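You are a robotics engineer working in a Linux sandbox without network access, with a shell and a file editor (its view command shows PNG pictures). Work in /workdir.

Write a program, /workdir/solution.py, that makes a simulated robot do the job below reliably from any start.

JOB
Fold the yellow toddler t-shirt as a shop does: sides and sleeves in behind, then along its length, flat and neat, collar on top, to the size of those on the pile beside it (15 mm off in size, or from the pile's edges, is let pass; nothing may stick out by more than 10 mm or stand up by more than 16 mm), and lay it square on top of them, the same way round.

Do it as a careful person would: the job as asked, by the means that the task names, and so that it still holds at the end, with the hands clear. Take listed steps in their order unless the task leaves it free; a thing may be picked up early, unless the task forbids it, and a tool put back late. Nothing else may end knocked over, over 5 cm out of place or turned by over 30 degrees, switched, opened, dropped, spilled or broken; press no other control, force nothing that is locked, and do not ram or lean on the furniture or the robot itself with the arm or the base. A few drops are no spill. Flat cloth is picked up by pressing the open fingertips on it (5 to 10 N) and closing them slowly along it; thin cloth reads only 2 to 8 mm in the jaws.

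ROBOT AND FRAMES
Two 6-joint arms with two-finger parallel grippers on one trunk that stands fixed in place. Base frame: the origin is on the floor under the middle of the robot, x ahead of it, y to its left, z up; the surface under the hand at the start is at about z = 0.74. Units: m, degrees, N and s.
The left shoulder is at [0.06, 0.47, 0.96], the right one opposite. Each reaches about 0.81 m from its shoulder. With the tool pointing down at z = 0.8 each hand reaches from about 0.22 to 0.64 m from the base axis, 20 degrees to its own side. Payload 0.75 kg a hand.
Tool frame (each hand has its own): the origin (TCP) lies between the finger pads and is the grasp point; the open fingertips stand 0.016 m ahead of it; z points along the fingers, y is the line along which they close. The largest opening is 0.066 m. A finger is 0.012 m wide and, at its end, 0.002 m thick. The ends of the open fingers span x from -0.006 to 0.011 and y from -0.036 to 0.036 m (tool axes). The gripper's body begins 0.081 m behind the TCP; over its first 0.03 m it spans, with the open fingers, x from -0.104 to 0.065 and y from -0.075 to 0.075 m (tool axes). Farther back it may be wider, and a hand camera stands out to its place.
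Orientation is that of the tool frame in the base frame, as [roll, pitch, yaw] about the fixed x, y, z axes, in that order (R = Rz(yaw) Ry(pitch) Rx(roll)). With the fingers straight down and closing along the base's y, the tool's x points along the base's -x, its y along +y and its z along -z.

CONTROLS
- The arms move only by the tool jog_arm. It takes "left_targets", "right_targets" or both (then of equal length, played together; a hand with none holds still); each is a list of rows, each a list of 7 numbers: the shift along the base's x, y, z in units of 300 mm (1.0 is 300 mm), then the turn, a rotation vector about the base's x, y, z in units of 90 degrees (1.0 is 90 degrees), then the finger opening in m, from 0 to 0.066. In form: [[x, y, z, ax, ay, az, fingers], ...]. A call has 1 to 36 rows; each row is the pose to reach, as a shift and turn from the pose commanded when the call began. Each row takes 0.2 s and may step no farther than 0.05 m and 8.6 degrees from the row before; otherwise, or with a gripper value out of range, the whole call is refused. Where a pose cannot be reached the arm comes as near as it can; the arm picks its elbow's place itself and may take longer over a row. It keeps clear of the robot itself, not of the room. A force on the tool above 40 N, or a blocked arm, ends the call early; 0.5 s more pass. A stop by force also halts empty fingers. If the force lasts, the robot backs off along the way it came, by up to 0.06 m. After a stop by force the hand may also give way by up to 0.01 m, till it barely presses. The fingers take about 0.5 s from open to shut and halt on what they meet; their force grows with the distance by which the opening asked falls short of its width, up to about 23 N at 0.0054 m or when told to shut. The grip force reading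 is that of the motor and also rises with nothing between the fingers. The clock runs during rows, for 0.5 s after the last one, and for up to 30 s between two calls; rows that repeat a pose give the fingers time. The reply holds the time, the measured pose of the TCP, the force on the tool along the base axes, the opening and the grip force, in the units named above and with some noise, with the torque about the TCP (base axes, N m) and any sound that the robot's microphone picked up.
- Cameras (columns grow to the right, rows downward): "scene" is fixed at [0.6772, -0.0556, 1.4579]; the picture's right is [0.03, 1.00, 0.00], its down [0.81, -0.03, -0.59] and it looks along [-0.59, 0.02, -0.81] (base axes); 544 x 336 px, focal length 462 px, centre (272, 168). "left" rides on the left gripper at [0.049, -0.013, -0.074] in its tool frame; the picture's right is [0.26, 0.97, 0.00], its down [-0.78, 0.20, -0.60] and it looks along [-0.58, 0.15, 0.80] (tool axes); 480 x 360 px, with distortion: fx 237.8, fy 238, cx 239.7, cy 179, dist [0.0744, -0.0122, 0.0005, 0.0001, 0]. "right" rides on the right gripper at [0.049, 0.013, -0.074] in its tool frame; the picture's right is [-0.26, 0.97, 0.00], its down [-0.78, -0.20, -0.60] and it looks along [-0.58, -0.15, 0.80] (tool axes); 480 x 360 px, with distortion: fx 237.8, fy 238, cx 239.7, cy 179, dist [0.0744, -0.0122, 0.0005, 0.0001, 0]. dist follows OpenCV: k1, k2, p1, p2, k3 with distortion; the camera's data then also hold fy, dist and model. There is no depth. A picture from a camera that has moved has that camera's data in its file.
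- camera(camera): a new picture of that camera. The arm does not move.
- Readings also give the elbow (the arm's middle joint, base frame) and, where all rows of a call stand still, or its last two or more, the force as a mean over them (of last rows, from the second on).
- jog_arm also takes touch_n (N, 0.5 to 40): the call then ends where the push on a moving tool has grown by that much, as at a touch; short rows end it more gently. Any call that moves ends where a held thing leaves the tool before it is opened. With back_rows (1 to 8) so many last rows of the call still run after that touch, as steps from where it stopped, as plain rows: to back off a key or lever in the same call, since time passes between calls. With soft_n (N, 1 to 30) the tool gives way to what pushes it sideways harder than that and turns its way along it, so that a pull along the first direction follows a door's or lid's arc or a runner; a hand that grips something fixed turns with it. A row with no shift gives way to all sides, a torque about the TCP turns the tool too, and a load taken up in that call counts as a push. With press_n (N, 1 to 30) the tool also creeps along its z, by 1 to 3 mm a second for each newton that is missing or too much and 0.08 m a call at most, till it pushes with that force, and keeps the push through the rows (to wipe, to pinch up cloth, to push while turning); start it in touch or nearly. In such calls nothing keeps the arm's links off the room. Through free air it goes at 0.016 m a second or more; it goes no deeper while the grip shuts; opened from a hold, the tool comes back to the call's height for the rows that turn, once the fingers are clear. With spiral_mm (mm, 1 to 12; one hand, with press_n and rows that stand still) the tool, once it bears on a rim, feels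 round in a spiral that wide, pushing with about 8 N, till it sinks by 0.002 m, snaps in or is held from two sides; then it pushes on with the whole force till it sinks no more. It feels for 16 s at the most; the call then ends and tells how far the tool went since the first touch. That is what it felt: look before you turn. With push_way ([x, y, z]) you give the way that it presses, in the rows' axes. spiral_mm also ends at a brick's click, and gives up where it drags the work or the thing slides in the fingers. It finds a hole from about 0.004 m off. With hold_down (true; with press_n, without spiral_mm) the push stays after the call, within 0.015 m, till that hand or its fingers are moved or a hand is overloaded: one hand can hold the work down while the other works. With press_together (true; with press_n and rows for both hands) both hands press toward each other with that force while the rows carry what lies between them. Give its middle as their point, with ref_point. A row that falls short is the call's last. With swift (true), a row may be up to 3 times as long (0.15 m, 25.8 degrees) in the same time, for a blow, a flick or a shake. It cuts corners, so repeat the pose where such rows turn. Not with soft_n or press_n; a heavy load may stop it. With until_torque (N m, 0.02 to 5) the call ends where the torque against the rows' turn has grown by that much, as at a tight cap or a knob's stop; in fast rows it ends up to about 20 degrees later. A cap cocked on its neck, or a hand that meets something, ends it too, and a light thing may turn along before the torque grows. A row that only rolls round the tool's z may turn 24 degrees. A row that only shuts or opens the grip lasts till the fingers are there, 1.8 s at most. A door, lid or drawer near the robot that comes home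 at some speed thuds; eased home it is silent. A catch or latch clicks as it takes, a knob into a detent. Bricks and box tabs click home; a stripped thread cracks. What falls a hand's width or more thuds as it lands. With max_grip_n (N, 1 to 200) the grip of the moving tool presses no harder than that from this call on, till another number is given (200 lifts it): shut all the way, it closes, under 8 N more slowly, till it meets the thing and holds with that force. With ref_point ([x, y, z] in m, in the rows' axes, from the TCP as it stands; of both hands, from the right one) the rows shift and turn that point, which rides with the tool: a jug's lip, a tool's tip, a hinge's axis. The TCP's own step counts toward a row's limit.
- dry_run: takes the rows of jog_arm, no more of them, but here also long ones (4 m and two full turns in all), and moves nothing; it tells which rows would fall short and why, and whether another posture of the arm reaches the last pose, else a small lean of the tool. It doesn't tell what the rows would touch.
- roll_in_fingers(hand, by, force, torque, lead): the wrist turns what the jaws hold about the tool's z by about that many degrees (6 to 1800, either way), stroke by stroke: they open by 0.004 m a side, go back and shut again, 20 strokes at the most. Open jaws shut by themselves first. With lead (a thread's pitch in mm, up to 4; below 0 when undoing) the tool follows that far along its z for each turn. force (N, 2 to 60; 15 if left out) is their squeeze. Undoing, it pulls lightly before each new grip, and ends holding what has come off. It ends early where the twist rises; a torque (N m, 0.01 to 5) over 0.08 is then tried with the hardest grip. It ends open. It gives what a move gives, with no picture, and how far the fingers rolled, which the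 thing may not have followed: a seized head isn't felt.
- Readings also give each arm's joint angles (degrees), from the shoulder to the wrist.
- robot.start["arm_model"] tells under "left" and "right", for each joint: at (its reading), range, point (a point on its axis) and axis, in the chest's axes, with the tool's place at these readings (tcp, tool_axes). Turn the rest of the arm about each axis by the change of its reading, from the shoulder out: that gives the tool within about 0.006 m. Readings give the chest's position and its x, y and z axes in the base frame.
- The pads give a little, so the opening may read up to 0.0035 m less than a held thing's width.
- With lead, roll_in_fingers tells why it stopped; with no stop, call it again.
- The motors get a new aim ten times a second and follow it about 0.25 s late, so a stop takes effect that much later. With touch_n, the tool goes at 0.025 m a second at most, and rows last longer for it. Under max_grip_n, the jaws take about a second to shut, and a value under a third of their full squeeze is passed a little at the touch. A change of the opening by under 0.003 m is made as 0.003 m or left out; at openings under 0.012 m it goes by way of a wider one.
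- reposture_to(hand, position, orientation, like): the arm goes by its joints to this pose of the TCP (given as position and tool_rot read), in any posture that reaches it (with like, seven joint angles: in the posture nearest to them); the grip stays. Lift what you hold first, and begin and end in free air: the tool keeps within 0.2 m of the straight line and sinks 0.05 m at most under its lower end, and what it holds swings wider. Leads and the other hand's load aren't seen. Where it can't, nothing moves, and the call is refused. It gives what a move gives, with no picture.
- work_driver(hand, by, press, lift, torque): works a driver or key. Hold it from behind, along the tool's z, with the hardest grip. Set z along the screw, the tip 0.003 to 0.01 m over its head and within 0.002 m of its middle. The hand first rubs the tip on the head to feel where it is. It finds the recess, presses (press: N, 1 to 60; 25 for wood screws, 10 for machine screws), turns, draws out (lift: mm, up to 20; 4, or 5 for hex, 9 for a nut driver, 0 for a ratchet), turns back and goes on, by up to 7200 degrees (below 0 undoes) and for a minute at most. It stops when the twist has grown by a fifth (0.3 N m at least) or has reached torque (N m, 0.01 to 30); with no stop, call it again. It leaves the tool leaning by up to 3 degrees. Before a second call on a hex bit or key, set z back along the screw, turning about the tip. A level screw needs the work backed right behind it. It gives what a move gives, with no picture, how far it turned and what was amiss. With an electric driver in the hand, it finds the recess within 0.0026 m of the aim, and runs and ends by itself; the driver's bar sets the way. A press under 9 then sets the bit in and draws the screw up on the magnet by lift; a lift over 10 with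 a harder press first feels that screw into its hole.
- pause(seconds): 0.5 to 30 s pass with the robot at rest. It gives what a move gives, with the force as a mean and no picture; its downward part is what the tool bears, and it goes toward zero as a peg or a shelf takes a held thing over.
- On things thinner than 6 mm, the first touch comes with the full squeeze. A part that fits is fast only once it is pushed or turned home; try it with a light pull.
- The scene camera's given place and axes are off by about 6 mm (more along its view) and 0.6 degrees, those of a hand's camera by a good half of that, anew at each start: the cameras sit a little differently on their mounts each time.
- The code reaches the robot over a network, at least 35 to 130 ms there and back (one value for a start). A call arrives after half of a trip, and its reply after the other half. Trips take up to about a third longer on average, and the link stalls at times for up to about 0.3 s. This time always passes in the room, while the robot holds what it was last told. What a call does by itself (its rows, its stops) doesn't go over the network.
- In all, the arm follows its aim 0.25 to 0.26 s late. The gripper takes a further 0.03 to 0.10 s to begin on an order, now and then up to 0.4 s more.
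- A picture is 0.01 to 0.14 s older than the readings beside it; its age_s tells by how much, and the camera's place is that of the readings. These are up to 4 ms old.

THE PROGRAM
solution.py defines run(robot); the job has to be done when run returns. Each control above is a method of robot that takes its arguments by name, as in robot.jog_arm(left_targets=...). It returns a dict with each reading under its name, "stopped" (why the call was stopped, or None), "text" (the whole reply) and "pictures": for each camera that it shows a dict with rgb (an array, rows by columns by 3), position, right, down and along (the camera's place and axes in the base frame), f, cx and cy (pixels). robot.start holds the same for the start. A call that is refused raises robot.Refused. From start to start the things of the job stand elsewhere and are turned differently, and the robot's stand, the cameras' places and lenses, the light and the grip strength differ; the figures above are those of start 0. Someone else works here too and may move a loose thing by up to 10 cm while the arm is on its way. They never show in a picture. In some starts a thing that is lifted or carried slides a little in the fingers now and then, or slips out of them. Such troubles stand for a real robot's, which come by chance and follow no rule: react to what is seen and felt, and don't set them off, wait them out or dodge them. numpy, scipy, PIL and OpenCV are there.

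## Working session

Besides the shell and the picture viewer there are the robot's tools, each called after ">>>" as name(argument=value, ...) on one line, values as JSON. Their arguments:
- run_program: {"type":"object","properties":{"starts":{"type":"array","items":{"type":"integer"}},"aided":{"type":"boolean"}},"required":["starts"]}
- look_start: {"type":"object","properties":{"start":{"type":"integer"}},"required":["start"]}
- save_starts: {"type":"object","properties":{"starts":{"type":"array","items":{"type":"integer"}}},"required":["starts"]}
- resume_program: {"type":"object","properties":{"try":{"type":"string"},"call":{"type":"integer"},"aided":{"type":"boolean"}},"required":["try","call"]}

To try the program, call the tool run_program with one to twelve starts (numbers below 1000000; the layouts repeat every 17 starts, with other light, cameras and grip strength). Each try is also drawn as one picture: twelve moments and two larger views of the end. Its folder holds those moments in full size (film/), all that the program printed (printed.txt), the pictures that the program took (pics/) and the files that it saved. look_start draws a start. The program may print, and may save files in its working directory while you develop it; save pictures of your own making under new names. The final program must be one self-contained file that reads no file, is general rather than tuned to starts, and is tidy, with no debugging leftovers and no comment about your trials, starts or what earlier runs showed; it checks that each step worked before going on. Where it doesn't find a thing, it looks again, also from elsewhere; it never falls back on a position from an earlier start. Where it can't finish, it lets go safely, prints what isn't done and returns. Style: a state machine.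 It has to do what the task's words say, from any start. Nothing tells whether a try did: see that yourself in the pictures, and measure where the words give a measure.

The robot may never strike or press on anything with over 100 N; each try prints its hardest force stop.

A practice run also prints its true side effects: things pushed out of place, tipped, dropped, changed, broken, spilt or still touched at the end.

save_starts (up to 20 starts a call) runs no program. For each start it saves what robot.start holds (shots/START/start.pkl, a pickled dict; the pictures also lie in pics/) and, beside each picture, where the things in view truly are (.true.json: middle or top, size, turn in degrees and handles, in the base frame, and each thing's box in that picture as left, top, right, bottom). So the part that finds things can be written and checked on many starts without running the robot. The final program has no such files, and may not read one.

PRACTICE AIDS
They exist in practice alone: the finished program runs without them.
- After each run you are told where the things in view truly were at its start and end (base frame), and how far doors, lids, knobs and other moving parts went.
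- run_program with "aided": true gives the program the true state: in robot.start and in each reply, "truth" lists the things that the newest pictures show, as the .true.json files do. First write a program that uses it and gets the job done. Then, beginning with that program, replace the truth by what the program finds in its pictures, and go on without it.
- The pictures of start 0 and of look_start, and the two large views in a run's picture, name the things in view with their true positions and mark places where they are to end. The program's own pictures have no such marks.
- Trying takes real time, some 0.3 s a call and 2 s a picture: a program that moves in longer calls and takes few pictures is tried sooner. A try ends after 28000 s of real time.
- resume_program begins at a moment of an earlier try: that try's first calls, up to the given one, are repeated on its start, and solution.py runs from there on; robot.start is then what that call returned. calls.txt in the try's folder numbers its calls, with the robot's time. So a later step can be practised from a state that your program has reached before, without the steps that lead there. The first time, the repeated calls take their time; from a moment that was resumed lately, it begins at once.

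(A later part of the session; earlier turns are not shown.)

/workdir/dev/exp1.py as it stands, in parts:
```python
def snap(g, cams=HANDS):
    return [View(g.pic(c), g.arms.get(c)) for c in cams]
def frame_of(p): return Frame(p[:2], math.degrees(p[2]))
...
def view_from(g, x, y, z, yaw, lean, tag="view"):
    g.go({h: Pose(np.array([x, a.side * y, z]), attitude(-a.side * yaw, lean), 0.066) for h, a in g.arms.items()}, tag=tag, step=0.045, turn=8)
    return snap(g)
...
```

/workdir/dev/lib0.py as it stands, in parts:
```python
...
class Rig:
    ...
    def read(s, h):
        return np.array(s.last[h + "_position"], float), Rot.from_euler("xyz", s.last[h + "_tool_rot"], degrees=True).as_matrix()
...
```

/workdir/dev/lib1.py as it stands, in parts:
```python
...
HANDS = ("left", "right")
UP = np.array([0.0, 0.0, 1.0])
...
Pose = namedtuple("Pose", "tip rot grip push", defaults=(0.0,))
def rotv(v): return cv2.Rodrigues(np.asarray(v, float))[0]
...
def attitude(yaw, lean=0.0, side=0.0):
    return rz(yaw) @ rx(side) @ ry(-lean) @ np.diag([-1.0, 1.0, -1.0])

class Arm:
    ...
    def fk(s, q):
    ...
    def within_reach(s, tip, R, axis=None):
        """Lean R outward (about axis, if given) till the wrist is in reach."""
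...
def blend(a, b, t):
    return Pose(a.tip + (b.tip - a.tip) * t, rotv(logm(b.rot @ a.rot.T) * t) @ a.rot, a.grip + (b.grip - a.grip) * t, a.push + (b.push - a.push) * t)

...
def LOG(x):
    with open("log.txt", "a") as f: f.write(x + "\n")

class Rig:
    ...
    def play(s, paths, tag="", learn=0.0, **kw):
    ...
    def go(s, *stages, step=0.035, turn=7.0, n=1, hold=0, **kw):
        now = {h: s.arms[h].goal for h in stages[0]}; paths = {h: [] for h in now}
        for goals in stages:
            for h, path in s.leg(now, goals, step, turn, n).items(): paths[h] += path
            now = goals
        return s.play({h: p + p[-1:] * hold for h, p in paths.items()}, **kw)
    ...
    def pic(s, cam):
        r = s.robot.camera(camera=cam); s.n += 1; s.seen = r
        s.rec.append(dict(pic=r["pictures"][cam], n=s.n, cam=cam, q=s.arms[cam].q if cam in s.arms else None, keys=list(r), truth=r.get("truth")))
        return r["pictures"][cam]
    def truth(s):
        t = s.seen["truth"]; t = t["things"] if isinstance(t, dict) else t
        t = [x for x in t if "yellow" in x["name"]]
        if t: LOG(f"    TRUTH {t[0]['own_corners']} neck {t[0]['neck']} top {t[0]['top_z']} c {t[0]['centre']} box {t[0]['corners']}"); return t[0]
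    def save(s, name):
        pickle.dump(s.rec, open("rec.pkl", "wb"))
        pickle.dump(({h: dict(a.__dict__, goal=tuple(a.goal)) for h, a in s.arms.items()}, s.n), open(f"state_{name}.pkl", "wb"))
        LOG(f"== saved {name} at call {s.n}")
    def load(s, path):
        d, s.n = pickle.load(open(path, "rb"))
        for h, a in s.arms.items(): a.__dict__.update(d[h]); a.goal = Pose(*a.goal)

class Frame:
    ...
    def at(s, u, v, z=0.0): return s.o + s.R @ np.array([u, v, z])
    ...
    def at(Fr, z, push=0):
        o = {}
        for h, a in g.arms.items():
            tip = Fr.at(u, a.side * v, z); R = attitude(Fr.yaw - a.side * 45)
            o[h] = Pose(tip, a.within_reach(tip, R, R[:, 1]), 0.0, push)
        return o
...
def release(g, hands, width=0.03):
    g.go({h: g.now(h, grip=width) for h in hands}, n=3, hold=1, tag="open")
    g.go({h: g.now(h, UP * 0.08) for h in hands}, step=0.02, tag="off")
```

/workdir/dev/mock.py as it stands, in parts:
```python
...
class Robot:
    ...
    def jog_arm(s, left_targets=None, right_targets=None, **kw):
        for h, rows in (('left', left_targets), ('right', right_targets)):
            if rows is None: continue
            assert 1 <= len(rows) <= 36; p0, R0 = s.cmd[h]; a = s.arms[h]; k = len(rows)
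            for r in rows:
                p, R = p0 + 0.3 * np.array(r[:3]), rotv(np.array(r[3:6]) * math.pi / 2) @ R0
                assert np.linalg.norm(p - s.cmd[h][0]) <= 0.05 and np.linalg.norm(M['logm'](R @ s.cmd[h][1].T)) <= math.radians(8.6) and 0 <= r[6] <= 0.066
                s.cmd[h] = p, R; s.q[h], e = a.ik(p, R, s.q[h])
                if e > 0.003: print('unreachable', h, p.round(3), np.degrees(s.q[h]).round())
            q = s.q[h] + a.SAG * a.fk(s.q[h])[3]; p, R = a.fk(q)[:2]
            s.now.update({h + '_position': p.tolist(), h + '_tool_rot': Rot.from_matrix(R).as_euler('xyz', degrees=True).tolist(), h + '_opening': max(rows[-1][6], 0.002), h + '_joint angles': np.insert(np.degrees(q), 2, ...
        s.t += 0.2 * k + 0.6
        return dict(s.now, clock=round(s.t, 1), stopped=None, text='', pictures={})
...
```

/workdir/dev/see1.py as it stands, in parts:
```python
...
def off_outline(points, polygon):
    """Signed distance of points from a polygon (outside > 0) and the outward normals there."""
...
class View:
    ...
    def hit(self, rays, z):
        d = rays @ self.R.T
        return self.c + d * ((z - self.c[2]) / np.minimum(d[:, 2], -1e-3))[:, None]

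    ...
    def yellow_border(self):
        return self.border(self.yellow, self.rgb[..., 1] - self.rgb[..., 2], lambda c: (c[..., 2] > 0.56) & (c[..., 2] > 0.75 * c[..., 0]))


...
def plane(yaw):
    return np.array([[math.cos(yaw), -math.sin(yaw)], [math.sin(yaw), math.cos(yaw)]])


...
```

```bash
cd /workdir/dev; cat >> see1.py <<'EOF'


from scipy.optimize import least_squares


def folded_outline(length, width):
    """Outline of the shirt with its sides in: the origin in the middle of the lower end, the collar ahead."""
    half = np.array([[0, 0], [0, width / 2], [length - 0.011 - (width / 2 - 0.061) * 0.41, width / 2], [length - 0.011, 0.061],
                     [length, 0.0495], [length - 0.010, 0.028], [length - 0.014, 0]])
    return np.vstack([half, half[-2:0:-1] * [1, -1]])


def fit_outline(points, shape, guess, slack, widths=(0.02, 0.008, 0.003)):
    """Fit x, y, yaw and the sizes of shape(*sizes) to border points; also gives each point's miss."""
    def miss(p):
        return off_outline((points[:, :2] - p[:2]) @ plane(p[2]), shape(*p[3:]))[0]
    p = np.array(guess, float)
    for width in widths:
        p = least_squares(lambda p: np.r_[miss(p), width * (p - guess) / slack], p, loss="arctan", f_scale=width, max_nfev=15).x
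    return p, miss(p)
EOF
cat >> exp1.py <<'EOF'

def aim(yaw, out, scoop=0.0, lean=0.0, toward=None):
    """Tool with that yaw; scoop points the fingers against out, lean points them along toward."""
    R = rotv(np.cross(UP, out) * math.radians(scoop)) @ attitude(yaw)
    return R if not lean else rotv(np.cross(toward, UP) * math.radians(lean)) @ R
def grasp(g, spec, push=5, tag="grasp", rows=8, z=0.001, hover=0.025):
    """spec: hand -> (inner, out, width, R)"""
    def P(f, z, push=0):
        o = {}
        for h, (inner, out, w, R) in spec.items():
            y = R[:, 1] * np.sign(R[:, 1] @ out); tip = inner + y * w * f / 2; tip[2] = inner[2] + z + abs(y[2]) * w * f / 2 + 0.006 * abs(R[2, 0])
            o[h] = Pose(tip, R, w * f, push)
        return o
    g.go(P(1, 0.07), P(1, hover), hold=1, learn=1, tag=tag + " hover"); [g.pic(h) for h in spec]
    g.go(P(1, z + 0.002), P(1, z + 0.002, push), step=0.008, n=2, hold=1, tag=tag + " press")
    for h in spec:
        a = g.arms[h]; J = a.fk(a.q)[2]; give = float(J[2] ** 2 @ a.GIVE)
        a.bias[2] += np.clip((a.force[2] - push - 2) * give, -0.005, 0.006)
    g.go(P(1, z + 0.002, push), hold=1, tag=tag + " press2"); [g.pic(h) for h in spec]
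    g.go(P(0, z + 0.002, push), n=rows, hold=2, tag=tag + " shut"); [g.pic(h) for h in spec]
    LOG("    PINCH " + tag + " " + str({h: g.arms[h].opening for h in spec}))
def swing(g, ends, height=0.8, n=20, **kw):
    paths = {}
    for h, end in ends.items():
        a = g.now(h, push=0); r = np.linalg.norm((end.tip - a.tip)[:2]) / 2; paths[h] = []
        for t in np.linspace(0, 1, n + 1)[1:]:
            p = blend(a, end, (1 - math.cos(math.pi * t)) / 2); tip = p.tip + UP * height * r * math.sin(math.pi * t)
            paths[h].append(Pose(tip, g.arms[h].within_reach(tip, p.rot), 0.0))
    g.play(paths, **kw)
def outline(views, z): return np.concatenate([v.hit(v.yellow_border(), z) for v in views])
def things(g):
    t = g.seen["truth"]; t = t["things"] if isinstance(t, dict) else t
    return {x["name"].split()[1]: x for x in t}
EOF
cat > e6.py <<'EOF'
def run(robot):
    now = robot.start; robot.start = pickle.load(open("/workdir/shots/225/start.pkl", "rb"))
    g = Rig(robot); g.load("/workdir/runs/007_start225/state_side.pkl")
    V = view_from(g, 0.50, 0.15, 1.0, 60, 0) + view_from(g, 0.34, 0.14, 0.98, 10, -5); g.truth()
    p, miss = fit_outline(outline(V, 0.747), folded_outline, [0.265, 0, 0, 0.406, 0.18], np.array([0.05, 0.05, 0.2, 0.01, 0.02]))
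    LOG(f"    STRIP {p.round(4)} {np.mean(abs(miss) < 0.004):.2f}")
    F = frame_of(p); U, W = F.R[:, 0], F.R[:, 1]; L = p[3]
    grasp(g, {h: (F.at(0.025, a.side * 0.062), -U, 0.038, aim(F.yaw + a.side * 90, -U, 3, 15, -a.side * W)) for h, a in g.arms.items()}, tag="hem")
    g.save("hem")
    swing(g, {h: Pose(F.at(L - 0.045, a.side * 0.062, 0.028), aim(F.yaw + a.side * 90, -U, 0, 30, -a.side * W), 0.0) for h, a in g.arms.items()}, height=0.8, n=24, tag="over")
    g.pic("scene"); g.truth(); snap(g)
    release(g, HANDS); g.pic("scene"); g.truth()
    V = view_from(g, 0.56, 0.15, 0.98, 60, 0) + view_from(g, 0.47, 0.14, 0.98, 10, 0); g.pic("scene"); g.truth()
    p, miss = fit_outline(outline(V, 0.753), folded_outline, [*F.at(0.2, 0)[:2], p[2], 0.2, 0.18], np.array([0.05, 0.05, 0.2, 0.03, 0.02]))
    LOG(f"    PACK {p.round(4)} {np.mean(abs(miss) < 0.004):.2f}")
    g.save("length")
    F = frame_of(p); U, W = F.R[:, 0], F.R[:, 1]; L = p[3]
    g.go({"left": Pose(np.array([0.42, 0.22, 0.93]), attitude(-80, 25), 0.066), "right": Pose(np.array([0.38, -0.36, 1.05]), attitude(0, 0), 0.066)}); snap(g)
    B = things(g)["blue"]; Pf = Frame(B["centre"], B["yaw"] + 90); Pf.o[2] = 0.78
    a = g.arms["right"]; R = aim(F.yaw - 90, -U, 3, 12, W)
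    grasp(g, {"right": (F.at(0.035, 0), -U, 0.052, R)}, tag="edge", hover=0.045, z=0.003); g.pic("left"); g.pic("scene")
    g.save("edge")
    g.go({"right": g.now("right", UP * 0.06 + U * 0.01, push=0)}, {"right": g.now("right", UP * 0.16 + U * 0.04, push=0)}, {"right": g.now("right", UP * 0.27 + U * 0.03, push=0)}, step=0.025, tag="lift")
    g.pic("left"); g.pic("scene"); g.truth()
    mid = Pose((g.now("right").tip + Pf.at(0.12, 0, 0.23)) / 2, attitude(0), 0.0); R = attitude(Pf.yaw + 90)
    g.go({"right": mid}, {"right": Pose(Pf.at(0.13, 0, 0.23), R, 0.0)}, turn=5, hold=3, learn=0.5, tag="carry"); g.pic("scene"); g.truth()
    g.save("carry")
    way = [(0.13, 0.18), (0.07, 0.16), (0.0, 0.125), (-0.05, 0.07), (-0.08, 0.02)]
    g.go(*[{"right": Pose(Pf.at(u, 0, z), R, 0.0)} for u, z in way], step=0.015, hold=1, tag="lay"); g.pic("scene"); g.truth(); snap(g)
    g.go({"right": g.now("right", -0.012 * Pf.R[:, 0], grip=0.03)}, tag="open"); g.pic("scene")
    g.go({"right": g.now("right", -0.025 * Pf.R[:, 0])}, {"right": g.now("right", -0.025 * Pf.R[:, 0] + 0.1 * UP)}, step=0.015, tag="off")
    for u, v, z, yaw, lean in [(-0.02, 0, 0.25, 0, 0), (0.0, 0.2, 0.05, -90, 25)]:
        g.go({"right": Pose(Pf.at(u, v, z + 0.1), attitude(Pf.yaw + yaw, lean), 0.066)}, {"right": Pose(Pf.at(u, v, z), attitude(Pf.yaw + yaw, lean), 0.066)}, tag="see"); g.pic("right")
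    g.pic("scene"); g.truth(); g.save("end")
EOF
cat lib1.py see1.py exp1.py e6.py > ../solution.py; python3 mock.py 225; grep -E "IK|STRIP|PACK" /tmp/mock/start225/log.txt | head
```

```text
unreachable left [0.141 0.1   0.925] [ 72.   1. 118.  16.  48. 175.]
unreachable left [0.132 0.094 0.914] [ 74.   2. 120.  15.  43. 175.]
unreachable left [0.123 0.088 0.901] [ 76.   3. 121.  14.  38. 175.]
unreachable left [0.114 0.083 0.885] [ 79.   5. 122.  11.  34. 175.]
unreachable left [0.104 0.077 0.873] [ 82.   7. 123.   8.  30. 175.]
unreachable left [0.095 0.071 0.863] [ 84.   9. 123.   3.  27. 175.]
unreachable left [0.086 0.065 0.853] [ 87.  11. 123.  -3.  25. 175.]
unreachable left [0.076 0.058 0.842] [ 90.  13. 122. -11.  23. 175.]
unreachable left [0.067 0.052 0.832] [ 92.  15. 121. -19.  23. 175.]
unreachable left [0.057 0.046 0.821] [ 95.  18. 120. -25.  23. 175.]
unreachable left [0.057 0.046 0.799] [ 95.  21. 120. -30.  20. 175.]
unreachable left [0.058 0.046 0.776] [ 95.  25. 120. -36.  17. 175.]
unreachable left [0.058 0.046 0.776] [ 95.  25. 120. -36.  17. 175.]
unreachable right [ 0.107 -0.084  0.984] [ 80.   3. 102.   6.  69. 175.]
unreachable right [ 0.099 -0.081  0.973] [ 82.   3. 104.   6.  65. 175.]
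unreachable right [ 0.092 -0.078  0.963] [ 83.   3. 106.   5.  62. 175.]
unreachable right [ 0.084 -0.075  0.952] [ 85.   4. 107.   5.  59. 175.]
unreachable right [ 0.076 -0.071  0.941] [ 86.   4. 109.   4.  55. 175.]
unreachable right [ 0.068 -0.068  0.929] [ 88.   5. 110.   3.  52. 175.]
unreachable right [ 0.06  -0.066  0.914] [ 89.   7. 111.   2.  49. 175.]
unreachable right [ 0.052 -0.063  0.901] [ 91.   8. 112.   0.  46. 175.]
unreachable right [ 0.044 -0.061  0.89 ] [ 93.  10. 113.  -2.  44. 175.]
unreachable right [ 0.036 -0.058  0.879] [ 95.  11. 113.  -4.  41. 175.]
unreachable right [ 0.028 -0.054  0.869] [ 96.  13. 113.  -7.  40. 175.]
unreachable right [ 0.028 -0.054  0.847] [ 96.  15. 115.  -7.  36. 175.]
unreachable right [ 0.027 -0.054  0.824] [ 96.  18. 116.  -8.  32. 175.]
unreachable right [ 0.027 -0.054  0.824] [ 96.  18. 116.  -8.  32. 175.]
unreachable left [0.078 0.044 0.777] [ 92.  25. 120. -32.  17. 175.]
unreachable left [0.098 0.042 0.777] [ 88.  25. 119. -27.  17. 175.]
unreachable left [0.118 0.04  0.775] [ 85.  26. 117. -21.  17. 175.]
unreachable left [0.137 0.039 0.773] [ 82.  27. 116. -16.  18. 175.]
unreachable left [0.157 0.038 0.769] [ 79.  28. 114. -10.  19. 175.]
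unreachable left [0.176 0.038 0.765] [ 76.  30. 112.  -5.  20. 175.]
unreachable right [ 0.074 -0.063  0.813] [ 89.  18. 119.  -4.  28. 175.]
unreachable right [ 0.12  -0.072  0.8  ] [ 81.  20. 120.   1.  25. 175.]
unreachable right [ 0.166 -0.08   0.784] [ 73.  22. 120.   8.  22. 175.]
unreachable right [ 0.21  -0.09   0.766] [ 66.  26. 119.  14.  22. 175.]
unreachable right [ 0.219 -0.094  0.76 ] [ 64.  27. 118.  16.  22. 175.]
unreachable right [ 0.219 -0.094  0.76 ] [ 64.  27. 118.  16.  22. 175.]
unreachable left [0.189 0.037 0.758] [ 74.  31. 111.  -2.  20. 175.]
unreachable left [0.189 0.037 0.758] [ 73.  31. 111.  -1.  20. 175.]
unreachable right [ 0.219 -0.094  0.755] [ 64.  28. 118.  16.  21. 175.]
unreachable right [ 0.219 -0.094  0.755] [ 64.  28. 118.  16.  21. 175.]
unreachable left [0.195 0.038 0.758] [ 73.  31. 110.  -1.  20. 175.]
unreachable left [0.198 0.038 0.759] [ 72.  32. 110.  -1.  21. 175.]
unreachable left [0.201 0.037 0.759] [ 72.  32. 110.  -1.  21. 175.]
unreachable left [0.203 0.037 0.76 ] [ 72.  32. 110.  -1.  21. 175.]
unreachable left [0.206 0.036 0.76 ] [ 72.  32. 109.  -1.  21. 175.]
unreachable left [0.209 0.035 0.761] [ 71.  32. 109.  -2.  21. 175.]
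unreachable left [0.211 0.036 0.761] [ 71.  32. 109.  -1.  21. 175.]
unreachable left [0.214 0.036 0.761] [ 71.  32. 109.  -1.  21. 175.]
unreachable left [0.214 0.036 0.761] [ 71.  32. 109.  -1.  21. 175.]
unreachable left [0.214 0.036 0.761] [ 71.  32. 109.  -1.  21. 175.]
unreachable right [ 0.226 -0.091  0.757] [ 63.  28. 117.  16.  21. 175.]
unreachable right [ 0.229 -0.089  0.758] [ 63.  28. 117.  16.  22. 175.]
unreachable right [ 0.232 -0.089  0.758] [ 63.  29. 116.  16.  22. 175.]
unreachable right [ 0.234 -0.088  0.757] [ 63.  29. 116.  16.  22. 175.]
unreachable right [ 0.236 -0.088  0.757] [ 62.  29. 116.  16.  22. 175.]
unreachable right [ 0.239 -0.087  0.757] [ 62.  29. 115.  16.  22. 175.]
unreachable right [ 0.241 -0.087  0.757] [ 62.  29. 115.  16.  23. 175.]
unreachable right [ 0.243 -0.087  0.757] [ 61.  29. 115.  16.  23. 175.]
unreachable right [ 0.243 -0.087  0.757] [ 61.  29. 115.  16.  23. 175.]
unreachable right [ 0.243 -0.087  0.757] [ 61.  29. 115.  16.  23. 175.]
unreachable left [0.218 0.028 0.795] [ 71.  28. 107.  -5.  26. 175.]
unreachable left [0.222 0.03  0.813] [ 71.  26. 107.  -5.  28. 175.]
unreachable left [0.229 0.031 0.831] [ 70.  23. 107.  -5.  30. 175.]
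unreachable left [0.239 0.034 0.848] [ 69.  21. 106.  -4.  32. 175.]
unreachable left [0.251 0.037 0.864] [ 67.  20. 105.  -4.  34. 175.]
unreachable left [0.266 0.04  0.878] [ 65.  19. 104.  -4.  36. 175.]
unreachable left [0.283 0.044 0.892] [ 63.  18. 103.  -3.  38. 175.]
unreachable left [0.301 0.048 0.903] [ 61.  17. 101.  -3.  39. 175.]
unreachable left [0.322 0.052 0.911] [ 58.  17.  99.  -2.  40. 175.]
unreachable left [0.342 0.057 0.91 ] [ 55.  19.  98.   1.  40. 175.]
unreachable left [0.365 0.062 0.915] [ 53.  19.  96.   1.  41. 175.]
unreachable left [0.387 0.066 0.919] [ 50.  20.  93.   2.  41. 175.]
unreachable left [0.41  0.071 0.919] [ 48.  22.  91.   3.  41. 175.]
unreachable left [0.432 0.075 0.918] [ 46.  24.  89.   4.  41. 175.]
unreachable left [0.453 0.08  0.914] [ 44.  26.  86.   5.  41. 175.]
unreachable left [0.473 0.084 0.908] [ 42.  28.  84.   6.  40. 175.]
unreachable left [0.492 0.088 0.9  ] [ 40.  30.  82.   7.  39. 175.]
unreachable left [0.509 0.091 0.89 ] [ 39.  33.  80.   8.  38. 175.]
unreachable left [0.524 0.094 0.878] [ 37.  36.  78.   8.  37. 175.]
unreachable left [0.537 0.097 0.864] [ 36.  38.  76.   9.  36. 175.]
unreachable left [0.547 0.099 0.849] [ 35.  41.  75.  10.  34. 175.]
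unreachable left [0.555 0.1   0.833] [ 35.  43.  74.  11.  33. 175.]
unreachable left [0.56  0.101 0.815] [ 35.  45.  73.  11.  31. 175.]
unreachable left [0.562 0.102 0.797] [ 34.  47.  73.  12.  30. 175.]
unreachable right [ 0.25  -0.079  0.789] [ 61.  25. 114.  14.  25. 175.]
unreachable right [ 0.254 -0.079  0.807] [ 61.  23. 113.  13.  28. 175.]
unreachable right [ 0.261 -0.078  0.825] [ 60.  21. 112.  12.  31. 175.]
unreachable right [ 0.271 -0.077  0.841] [ 59.  20. 110.  12.  34. 175.]
unreachable right [ 0.283 -0.075  0.858] [ 57.  19. 108.  13.  37. 175.]
unreachable right [ 0.298 -0.073  0.872] [ 55.  19. 105.  14.  40. 175.]
unreachable right [ 0.314 -0.072  0.879] [ 53.  20. 101.  14.  43. 175.]
unreachable right [ 0.332 -0.07   0.887] [ 51.  21.  97.  15.  46. 175.]
unreachable right [ 0.351 -0.067  0.896] [ 49.  23.  93.  16.  49. 175.]
unreachable right [ 0.372 -0.063  0.904] [ 47.  25.  89.  18.  52. 175.]
unreachable right [ 0.394 -0.06   0.909] [ 45.  27.  84.  19.  54. 175.]
unreachable right [ 0.416 -0.057  0.912] [ 43.  30.  78.  20.  57. 175.]
unreachable right [ 0.438 -0.053  0.913] [ 42.  34.  72.  21.  59. 175.]
unreachable right [ 0.46  -0.05   0.911] [ 40.  37.  66.  22.  61. 175.]
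unreachable right [ 0.48  -0.046  0.907] [ 39.  42.  60.  23.  64. 175.]
unreachable right [ 0.5   -0.043  0.901] [ 37.  46.  53.  23.  66. 175.]
unreachable right [ 0.519 -0.04   0.893] [ 36.  51.  45.  24.  69. 175.]
unreachable right [ 0.535 -0.038  0.882] [ 35.  54.  41.  25.  67. 175.]
unreachable right [ 0.549 -0.036  0.87 ] [ 34.  56.  41.  27.  63. 175.]
unreachable right [ 0.559 -0.035  0.852] [ 34.  58.  42.  29.  59. 175.]
unreachable right [ 0.567 -0.034  0.834] [ 33.  60.  43.  32.  55. 175.]
unreachable right [ 0.577 -0.031  0.823] [ 33.  62.  41.  33.  52. 175.]
unreachable right [ 0.578 -0.032  0.8  ] [ 33.  64.  43.  35.  50. 175.]
unreachable right [ 0.581 -0.031  0.786] [ 33.  65.  42.  36.  48. 175.]
unreachable left [0.562 0.102 0.797] [ 34.  47.  73.  12.  30. 175.]
unreachable right [ 0.581 -0.031  0.786] [ 33.  65.  42.  36.  48. 175.]
unreachable left [0.563 0.101 0.831] [ 35.  44.  72.   9.  33. 175.]
unreachable left [0.563 0.101 0.851] [ 35.  42.  72.   9.  35. 175.]
unreachable left [0.562 0.101 0.871] [ 35.  40.  71.   8.  37. 175.]
unreachable left [0.561 0.101 0.891] [ 35.  39.  70.   8.  40. 175.]
unreachable right [ 0.582 -0.031  0.816] [ 33.  62.  43.  35.  49. 175.]
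unreachable right [ 0.583 -0.031  0.839] [ 33.  60.  42.  34.  51. 175.]
unreachable right [ 0.581 -0.032  0.856] [ 33.  58.  43.  33.  52. 175.]
unreachable right [ 0.581 -0.032  0.876] [ 33.  56.  43.  33.  53. 175.]
unreachable left [0.56  0.104 0.884] [ 33.  39.  71.  15.  39. 175.]
unreachable left [0.56  0.106 0.891] [ 32.  39.  71.  20.  41. 175.]
unreachable left [0.561 0.108 0.897] [ 31.  38.  70.  24.  43. 175.]
unreachable left [0.561 0.11  0.903] [ 30.  39.  69.  27.  46. 175.]
unreachable left [0.561 0.112 0.91 ] [ 28.  39.  67.  30.  50. 175.]
unreachable left [0.561 0.114 0.916] [ 28.  39.  65.  31.  53. 175.]
unreachable left [0.56  0.117 0.93 ] [ 28.  38.  65.  30.  54. 175.]
unreachable left [0.561 0.118 0.94 ] [ 27.  38.  62.  29.  57. 175.]
unreachable left [0.558 0.119 0.945] [ 27.  38.  61.  29.  60. 175.]
unreachable left [0.558 0.119 0.954] [ 27.  39.  57.  27.  64. 175.]
unreachable left [0.554 0.134 0.992] [ 29.  55.  16.  16. 101. 137.]
unreachable left [0.556 0.135 1.003] [ 29.  53.  19.  14. 101. 129.]
unreachable left [0.554 0.138 1.004] [ 30.  52.  19.  12. 104. 122.]
unreachable left [0.553 0.141 1.01 ] [ 30.  52.  19.  11. 106. 115.]
unreachable left [0.555 0.142 1.021] [ 31.  51.  19.   8. 108. 107.]
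unreachable right [ 0.583 -0.036  0.889] [ 32.  56.  42.  35.  55. 175.]
unreachable right [ 0.562 -0.149  1.016] [ 32.  61.   2.   1. 109.  60.]
unreachable left [0.54  0.141 1.015] [ 31.  52.  19.  11. 109. 116.]
unreachable left [0.528 0.139 1.014] [ 31.  51.  19.  13. 110. 124.]
unreachable left [0.515 0.137 1.014] [ 31.  51.  19.  15. 111. 132.]
unreachable left [0.503 0.136 1.013] [ 31.  51.  19.  17. 111. 140.]
unreachable right [ 0.536 -0.147  1.01 ] [ 34.  60.   2.   0. 113.  77.]
unreachable right [ 0.523 -0.145  1.01 ] [ 35.  64.   2.   0. 119.  85.]
unreachable right [ 0.511 -0.143  1.01 ] [ 36.  70.   2.   1. 126.  93.]
unreachable right [ 0.498 -0.141  1.01 ] [ 36.  70.   2.   2. 126. 102.]
unreachable right [ 0.486 -0.14   1.009] [ 37.  70.   2.   3. 126. 111.]
unreachable right [ 0.473 -0.138  1.009] [ 38.  70.   2.   5. 126. 121.]
unreachable right [ 0.468 -0.162  1.014] [ 36.  70.   2.   7. 126. 123.]
unreachable right [ 0.46  -0.182  1.02 ] [ 35.  70.   2.   9. 126. 128.]
unreachable right [ 0.451 -0.202  1.025] [ 34.  70.   2.  14. 126. 138.]
unreachable right [ 0.443 -0.222  1.031] [ 33.  70.   2.  20. 126. 151.]
unreachable right [ 0.434 -0.242  1.037] [ 32.  70.   2.  28. 126. 165.]
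unreachable right [ 0.426 -0.262  1.042] [ 30.  70.   2.  35. 126. 175.]
unreachable right [ 0.417 -0.282  1.048] [ 27.  70.   2.  47. 126. 175.]
unreachable right [ 0.408 -0.302  1.054] [ 23.  70.   2.  56. 126. 175.]
unreachable right [ 0.4   -0.322  1.06 ] [ 19.  70.   2.  64. 126. 175.]
unreachable right [ 0.391 -0.342  1.065] [ 15.  70.   2.  70. 126. 175.]
unreachable right [ 0.383 -0.362  1.071] [ 11.  70.   2.  75. 126. 175.]
unreachable right [ 0.385 -0.33   1.046] [ 13.  70.   2.  79. 126. 175.]
unreachable right [ 0.386 -0.302  1.027] [ 14.  70.   2.  82. 126. 175.]
unreachable right [ 0.387 -0.274  1.01 ] [ 15.  70.   2.  86. 126. 175.]
unreachable right [ 0.391 -0.244  0.996] [ 17.  70.   2.  87. 126. 175.]
unreachable right [ 0.392 -0.216  0.978] [ 17.  70.   2.  90. 126. 175.]
unreachable right [ 0.392 -0.188  0.96 ] [ 18.  70.   2.  92. 125. 175.]
unreachable right [ 0.393 -0.16   0.942] [ 21.  70.   2.  90. 123. 175.]
unreachable right [ 0.394 -0.132  0.924] [ 24.  70.   2.  88. 121. 175.]
unreachable right [ 0.394 -0.104  0.906] [ 27.  70.   2.  86. 119. 175.]
unreachable right [ 0.395 -0.075  0.888] [ 29.  70.   2.  84. 118. 175.]
unreachable right [ 0.395 -0.047  0.87 ] [ 32.  70.   2.  82. 117. 175.]
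unreachable right [ 0.396 -0.019  0.852] [ 35.  70.   2.  80. 116. 175.]
unreachable right [0.397 0.009 0.835] [ 37.  70.   2.  77. 116. 175.]
unreachable right [0.393 0.005 0.805] [ 37.  70.   2.  78. 114. 175.]
unreachable right [0.393 0.005 0.805] [ 37.  70.   2.  78. 114. 175.]
unreachable right [0.395 0.007 0.776] [ 37.  70.   2.  79. 114. 175.]
unreachable right [0.396 0.009 0.747] [ 37.  70.   2.  79. 114. 175.]
unreachable right [0.398 0.01  0.717] [ 37.  70.   2.  79. 114. 175.]
unreachable right [0.399 0.012 0.685] [ 37.  70.   2.  79. 114. 175.]
unreachable right [0.401 0.013 0.653] [ 37.  70.   2.  79. 114. 175.]
unreachable right [0.402 0.015 0.618] [ 37.  70.   2.  79. 114. 175.]
unreachable right [0.403 0.016 0.581] [ 37.  70.   2.  80. 113. 175.]
unreachable right [0.403 0.015 0.542] [ 37.  70.   2.  80. 113. 175.]
unreachable right [0.403 0.015 0.513] [ 37.  70.   2.  80. 113. 175.]
unreachable right [0.403 0.015 0.508] [ 37.  70.   2.  80. 113. 175.]
unreachable right [0.403 0.015 0.508] [ 37.  70.   2.  80. 113. 175.]
unreachable right [0.413 0.016 0.513] [ 37.  70.   2.  80. 114. 175.]
unreachable right [0.416 0.017 0.513] [ 37.  70.   2.  80. 114. 175.]
unreachable right [0.42  0.017 0.513] [ 36.  70.   2.  79. 114. 175.]
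unreachable right [0.423 0.018 0.513] [ 36.  70.   2.  79. 114. 175.]
unreachable right [0.426 0.018 0.512] [ 36.  70.   2.  79. 115. 175.]
unreachable right [0.429 0.018 0.512] [ 36.  70.   2.  79. 115. 175.]
unreachable right [0.433 0.019 0.512] [ 36.  70.   2.  79. 115. 175.]
unreachable right [0.436 0.019 0.512] [ 36.  70.   2.  79. 116. 175.]
unreachable right [0.436 0.019 0.512] [ 36.  70.   2.  78. 115. 175.]
unreachable right [0.436 0.019 0.512] [ 36.  70.   2.  79. 115. 175.]
unreachable right [0.443 0.024 0.548] [ 36.  70.   2.  78. 117. 175.]
unreachable right [0.447 0.025 0.572] [ 36.  70.   2.  77. 118. 175.]
unreachable right [0.451 0.026 0.595] [ 36.  70.   2.  76. 119. 175.]
unreachable right [0.457 0.026 0.615] [ 36.  70.   2.  75. 120. 175.]
unreachable right [0.462 0.025 0.626] [ 36.  70.   2.  74. 122. 175.]
unreachable right [0.467 0.025 0.642] [ 36.  70.   2.  72. 123. 175.]
unreachable right [0.473 0.027 0.676] [ 37.  70.   2.  69. 126. 175.]
unreachable right [0.478 0.027 0.696] [ 37.  70.   2.  67. 126. 175.]
unreachable right [0.472 0.025 0.712] [ 37.  70.   2.  70. 126. 175.]
unreachable right [0.467 0.026 0.733] [ 36.  70.   2.  71. 123. 175.]
unreachable right [0.466 0.027 0.761] [ 37.  70.   2.  70. 124. 175.]
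unreachable right [0.462 0.025 0.777] [ 36.  70.   2.  71. 122. 175.]
unreachable right [0.46  0.024 0.8  ] [ 36.  70.   2.  71. 121. 175.]
unreachable right [0.465 0.009 0.797] [ 38.  70.   2.  66. 126. 175.]
unreachable right [ 0.466 -0.003  0.797] [ 43.  70.   2.  50. 126. 175.]
unreachable right [ 0.468 -0.014  0.797] [ 56.  70.   2.  -6. 126. 173.]
unreachable right [ 0.469 -0.025  0.796] [ 62.  70.   2. -68. 125. 100.]
unreachable right [ 0.471 -0.037  0.796] [ 61.  70.   2. -68. 126.  94.]
unreachable right [ 0.473 -0.048  0.796] [ 60.  70.   2. -70. 126.  88.]
unreachable right [ 0.475 -0.06   0.795] [ 60.  70.   2. -71. 126.  83.]
unreachable right [ 0.476 -0.071  0.795] [ 59.  70.   2. -72. 126.  77.]
unreachable right [ 0.477 -0.082  0.795] [ 59.  70.   2. -74. 126.  71.]
unreachable right [ 0.479 -0.093  0.795] [ 58.  70.   2. -75. 126.  65.]
unreachable right [ 0.48  -0.105  0.795] [ 58.  70.   2. -77. 125.  59.]
unreachable right [ 0.481 -0.116  0.794] [ 57.  70.   2. -78. 125.  53.]
unreachable right [ 0.483 -0.127  0.794] [ 56.  70.   2. -80. 124.  47.]
unreachable right [ 0.484 -0.138  0.794] [ 56.  70.   2. -81. 124.  40.]
unreachable right [ 0.485 -0.149  0.794] [ 55.  70.   2. -83. 123.  34.]
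unreachable right [ 0.486 -0.16   0.794] [ 55.  70.   2. -84. 122.  27.]
unreachable right [ 0.488 -0.171  0.793] [ 54.  70.   2. -85. 121.  20.]
unreachable right [ 0.489 -0.18   0.793] [ 53.  70.   2. -85. 122.  13.]
unreachable right [ 0.491 -0.19   0.793] [ 52.  70.   2. -85. 123.   7.]
unreachable right [ 0.492 -0.199  0.792] [ 51.  70.   2. -86. 124.   1.]
unreachable right [ 0.494 -0.208  0.792] [ 50.  70.   2. -86. 124.  -5.]
unreachable right [ 0.495 -0.217  0.792] [ 49.  70.   2. -86. 125. -11.]
unreachable right [ 0.497 -0.227  0.791] [ 48.  70.   2. -86. 126. -17.]
unreachable right [ 0.498 -0.236  0.791] [ 47.  70.   2. -86. 126. -24.]
unreachable right [ 0.5   -0.245  0.791] [ 46.  70.   2. -86. 126. -30.]
unreachable right [ 0.501 -0.254  0.791] [ 44.  70.   2. -85. 126. -38.]
unreachable right [ 0.503 -0.264  0.79 ] [ 43.  70.   2. -83. 126. -45.]
unreachable right [ 0.504 -0.273  0.79 ] [ 40.  70.   2. -81. 126. -53.]
unreachable right [ 0.505 -0.282  0.79 ] [ 38.  70.   2. -79. 126. -62.]
unreachable right [ 0.507 -0.291  0.79 ] [ 35.  70.   2. -75. 126. -71.]
unreachable right [ 0.508 -0.3    0.789] [ 32.  70.   2. -70. 126. -81.]
unreachable right [ 0.51  -0.31   0.789] [ 27.  70.   2. -63. 126. -92.]
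unreachable right [ 0.511 -0.319  0.789] [  20.   70.    2.  -53.  126. -105.]
unreachable right [ 0.513 -0.328  0.789] [  11.   70.    2.  -37.  126. -116.]
unreachable right [ 0.514 -0.337  0.789] [   2.   70.    2.  -15.  126. -110.]
unreachable right [ 0.516 -0.346  0.788] [  2.  70.   2.  40. 126.  -1.]
unreachable right [ 0.517 -0.356  0.788] [ 28.  70.   2. -35. 126.  18.]
unreachable right [ 0.518 -0.365  0.788] [  31.   70.    2.  -82.  126. -110.]
unreachable right [ 0.518 -0.365  0.788] [  22.   70.    2.  -65.  126. -124.]
unreachable right [ 0.518 -0.365  0.788] [  11.   70.    2.  -44.  126. -136.]
unreachable right [ 0.518 -0.365  0.788] [  -1.   70.    2.  -14.  126. -127.]
unreachable right [ 0.497 -0.328  0.813] [  0.  70.   2.  65. 126.  38.]
unreachable right [ 0.478 -0.295  0.82 ] [ 38.  70.   2. -78. 126. -27.]
unreachable right [ 0.478 -0.295  0.804] [  45.   70.    2.  -90.  115. -106.]
unreachable right [ 0.478 -0.295  0.789] [ 44.  70.   2. -94. 125. -99.]
unreachable right [ 0.466 -0.297  0.794] [  46.   70.    2.  -96.  118. -103.]
unreachable right [ 0.454 -0.299  0.79 ] [  47.   70.    2.  -97.  118. -107.]
unreachable right [ 0.442 -0.301  0.785] [  49.   70.    2.  -99.  117. -109.]
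unreachable right [ 0.43  -0.303  0.781] [  50.   70.    2. -100.  115. -112.]
unreachable right [ 0.418 -0.305  0.776] [  52.   70.    2. -102.  113. -114.]
unreachable right [ 0.407 -0.306  0.77 ] [  53.   70.    2. -103.  111. -117.]
unreachable right [ 0.395 -0.308  0.764] [  55.   70.    2. -104.  108. -121.]
unreachable right [ 0.384 -0.31   0.758] [  56.   70.    2. -105.  106. -124.]
unreachable right [ 0.372 -0.312  0.751] [  58.   70.    2. -106.  103. -128.]
unreachable right [ 0.361 -0.314  0.745] [  60.   70.    2. -107.  100. -133.]
unreachable right [ 0.35  -0.317  0.739] [  61.   70.    2.  -66.   80. -175.]
unreachable right [ 0.34  -0.319  0.728] [  63.   70.    2.  -59.   86. -175.]
unreachable right [ 0.33  -0.32   0.717] [  64.   70.    2.  -53.   95. -175.]
unreachable right [ 0.32  -0.322  0.705] [  66.   70.    2.  -49.  109. -175.]
unreachable right [ 0.31  -0.324  0.694] [  67.   70.    2.  -53.  116. -175.]
unreachable right [ 0.3   -0.326  0.683] [  69.   70.    2.  -57.  122. -175.]
unreachable right [ 0.29  -0.328  0.664] [  71.   70.    2.  -62.  126. -175.]
unreachable right [ 0.283 -0.329  0.652] [  72.   70.    2.  -66.  126. -175.]
unreachable right [ 0.275 -0.33   0.64 ] [  74.   70.    2.  -69.  126. -175.]
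unreachable right [ 0.267 -0.332  0.627] [  76.   70.    2.  -71.  126. -175.]
unreachable right [ 0.267 -0.332  0.627] [  77.   70.    2.  -74.  126. -175.]
unreachable right [ 0.258 -0.333  0.632] [  78.   70.    2.  -76.  126. -175.]
unreachable right [ 0.246 -0.336  0.632] [  80.   70.    2.  -79.  126. -175.]
unreachable right [ 0.233 -0.338  0.632] [  82.   70.    2.  -80.  126. -175.]
unreachable right [ 0.24  -0.337  0.649] [  84.   70.    2.  -83.  126. -175.]
unreachable right [ 0.24  -0.337  0.663] [  85.   70.    2.  -87.  126. -175.]
unreachable right [ 0.24  -0.337  0.678] [  86.   70.    2.  -91.  126. -175.]
unreachable right [ 0.24  -0.338  0.692] [  87.   70.    2.  -95.  126. -175.]
unreachable right [ 0.24  -0.338  0.707] [  88.   70.    2. -100.  125. -175.]
unreachable right [ 0.24  -0.338  0.721] [  88.   70.    2. -106.  124. -175.]
unreachable right [ 0.24  -0.338  0.735] [  89.   70.    2. -111.  121. -175.]
unreachable right [ 0.247 -0.338  0.753] [  89.   70.    2. -116.  117. -175.]
unreachable right [ 0.254 -0.337  0.771] [  89.   70.    2. -121.  111. -175.]
unreachable right [ 0.261 -0.336  0.787] [  89.   70.    2. -124.  105. -175.]
unreachable right [ 0.269 -0.335  0.802] [  89.   70.    2. -126.   98. -175.]
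unreachable right [ 0.276 -0.334  0.82 ] [  89.   70.    2. -126.   91. -175.]
unreachable right [ 0.284 -0.332  0.837] [  88.   70.    2. -124.   83. -175.]
unreachable right [ 0.291 -0.331  0.855] [  88.   70.    2. -122.   77. -175.]
unreachable right [ 0.298 -0.329  0.873] [  87.   70.    2. -117.   72. -175.]
unreachable right [ 0.306 -0.328  0.891] [  86.   70.    2. -111.   69. -175.]
unreachable right [ 0.313 -0.327  0.908] [  84.   70.    2. -105.   69. -175.]
unreachable right [ 0.32  -0.325  0.926] [  82.   70.    2.  -99.   70. -175.]
unreachable right [ 0.327 -0.324  0.944] [  80.   70.    2.  -95.   73. -175.]
unreachable right [ 0.334 -0.322  0.961] [  77.   70.    2.  -92.   77. -175.]
unreachable right [ 0.329 -0.323  0.93 ] [  75.   70.    2.  -90.   79. -175.]
unreachable right [ 0.33  -0.323  0.897] [  74.   70.    2.  -90.   82. -175.]
unreachable right [ 0.33  -0.323  0.863] [  73.   70.    2.  -90.   83. -175.]
unreachable right [ 0.328 -0.307  0.856] [  72.   70.    2.  -90.   85. -175.]
unreachable right [ 0.327 -0.292  0.848] [  72.   70.    2.  -91.   87. -175.]
unreachable right [ 0.327 -0.277  0.836] [  73.   70.    2.  -91.   88. -175.]
unreachable right [ 0.326 -0.262  0.829] [  73.   70.    2.  -92.   89. -175.]
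unreachable right [ 0.324 -0.248  0.822] [  74.   70.    2.  -92.   90. -175.]
unreachable right [ 0.326 -0.231  0.819] [  75.   70.    2.  -92.   90. -175.]
unreachable right [ 0.325 -0.215  0.813] [  76.   70.    2.  -92.   90. -175.]
unreachable right [ 0.323 -0.2    0.806] [  77.   70.    2.  -93.   89. -175.]
unreachable right [ 0.322 -0.185  0.799] [  77.   70.    2.  -94.   89. -175.]
unreachable right [ 0.321 -0.17   0.792] [  78.   70.    2.  -95.   89. -175.]
unreachable right [ 0.32  -0.155  0.785] [  79.   70.    2.  -96.   88. -175.]
unreachable right [ 0.318 -0.14   0.778] [  80.   70.    2.  -98.   87. -175.]
unreachable right [ 0.317 -0.126  0.77 ] [  80.   70.    2. -100.   87. -175.]
unreachable right [ 0.316 -0.11   0.763] [  81.   70.    2. -103.   87. -175.]
unreachable right [ 0.314 -0.114  0.726] [  81.   70.    2. -102.   87. -175.]
unreachable right [ 0.314 -0.114  0.693] [  81.   70.    2. -102.   87. -175.]
unreachable right [ 0.313 -0.114  0.66 ] [  81.   70.    2. -101.   87. -175.]
done, sim time 69.0
    STRIP [ 0.2025 -0.0265  0.176   0.4114  0.2933] 0.54
   IK miss left 0.0022 [ 73.  29. 109.  -3.  26. 175.]
   IK miss left 0.0026 [ 73.  30. 109.  -3.  25. 175.]
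   IK miss left 0.0030 [ 73.  32. 109.  -3.  24. 175.]
   IK miss left 0.0030 [ 73.  32. 109.  -3.  24. 175.]
   IK miss left 0.0030 [ 73.  32. 109.  -3.  24. 175.]
   IK miss left 0.0030 [ 73.  32. 109.  -3.  24. 175.]
   IK miss left 0.0030 [ 73.  32. 109.  -3.  24. 175.]
   IK miss left 0.0030 [ 73.  32. 109.  -3.  24. 175.]
    PACK [0.3809 0.0043 0.146  0.2329 0.4613] 0.31
```

```bash
cd /workdir/dev; python3 - <<'EOF'
s=open('mock.py').read()
s=s.replace("if e > 0.003: print(","s.bad = getattr(s, 'bad', 0) + (e > 0.003)\n                if e > 0.003 and s.bad < 4: print(")
open('mock.py','w').write(s)
EOF
```

```text
(no output)
```

>>> resume_program(try="007_start225", call=82, aided=true)

```text
start 225: the program ran to its end; ended at 156 s after 60 calls; force stops 0; side effects: none; picture: runs/009_start225/film.png
truly, at the start (base frame, m): yellow toddler t-shirt middle [0.423, -0.011, 0.742], its own corners (two of the hem, then the upper outer ends) [[0.243, -0.191, 0.742], [0.198, 0.107, 0.742], [0.488, 0.231, 0.743], [0.557, -0.224, 0.743]], the middle of its top edge [0.601, 0.016, 0.742], 100% lying open; folded blue t-shirt middle [0.375, -0.401, 0.77], turned -79.0 degrees; folded green t-shirt middle [0.382, -0.403, 0.75], turned -82.0 degrees
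truly, at the end (base frame, m): yellow toddler t-shirt middle [0.383, -0.397, 0.797], its own corners (two of the hem, then the upper outer ends) [[0.404, -0.367, 0.808], [0.408, -0.411, 0.827], [0.451, -0.382, 0.792], [0.46, -0.349, 0.782]], the middle of its top edge [0.454, -0.374, 0.788], 28% lying open; folded blue t-shirt middle [0.375, -0.401, 0.77], turned -79.0 degrees; folded green t-shirt middle [0.382, -0.403, 0.75], turned -82.0 degrees
```

```bash
cd /workdir/runs; d=$(ls -d 008*); cut -c1-210 $d/log.txt | sed 's/rerr=[^F]*//; s/ box .*//'; ls $d/pics/*.png | xargs -n1 basename | tr '\n' ' '
```

```text
ls: cannot access '008*': No such file or directory
cut: /log.txt: No such file or directory
ls: cannot access '/pics/*.png': No such file or directory
basename: missing operand
Try 'basename --help' for more information.
```

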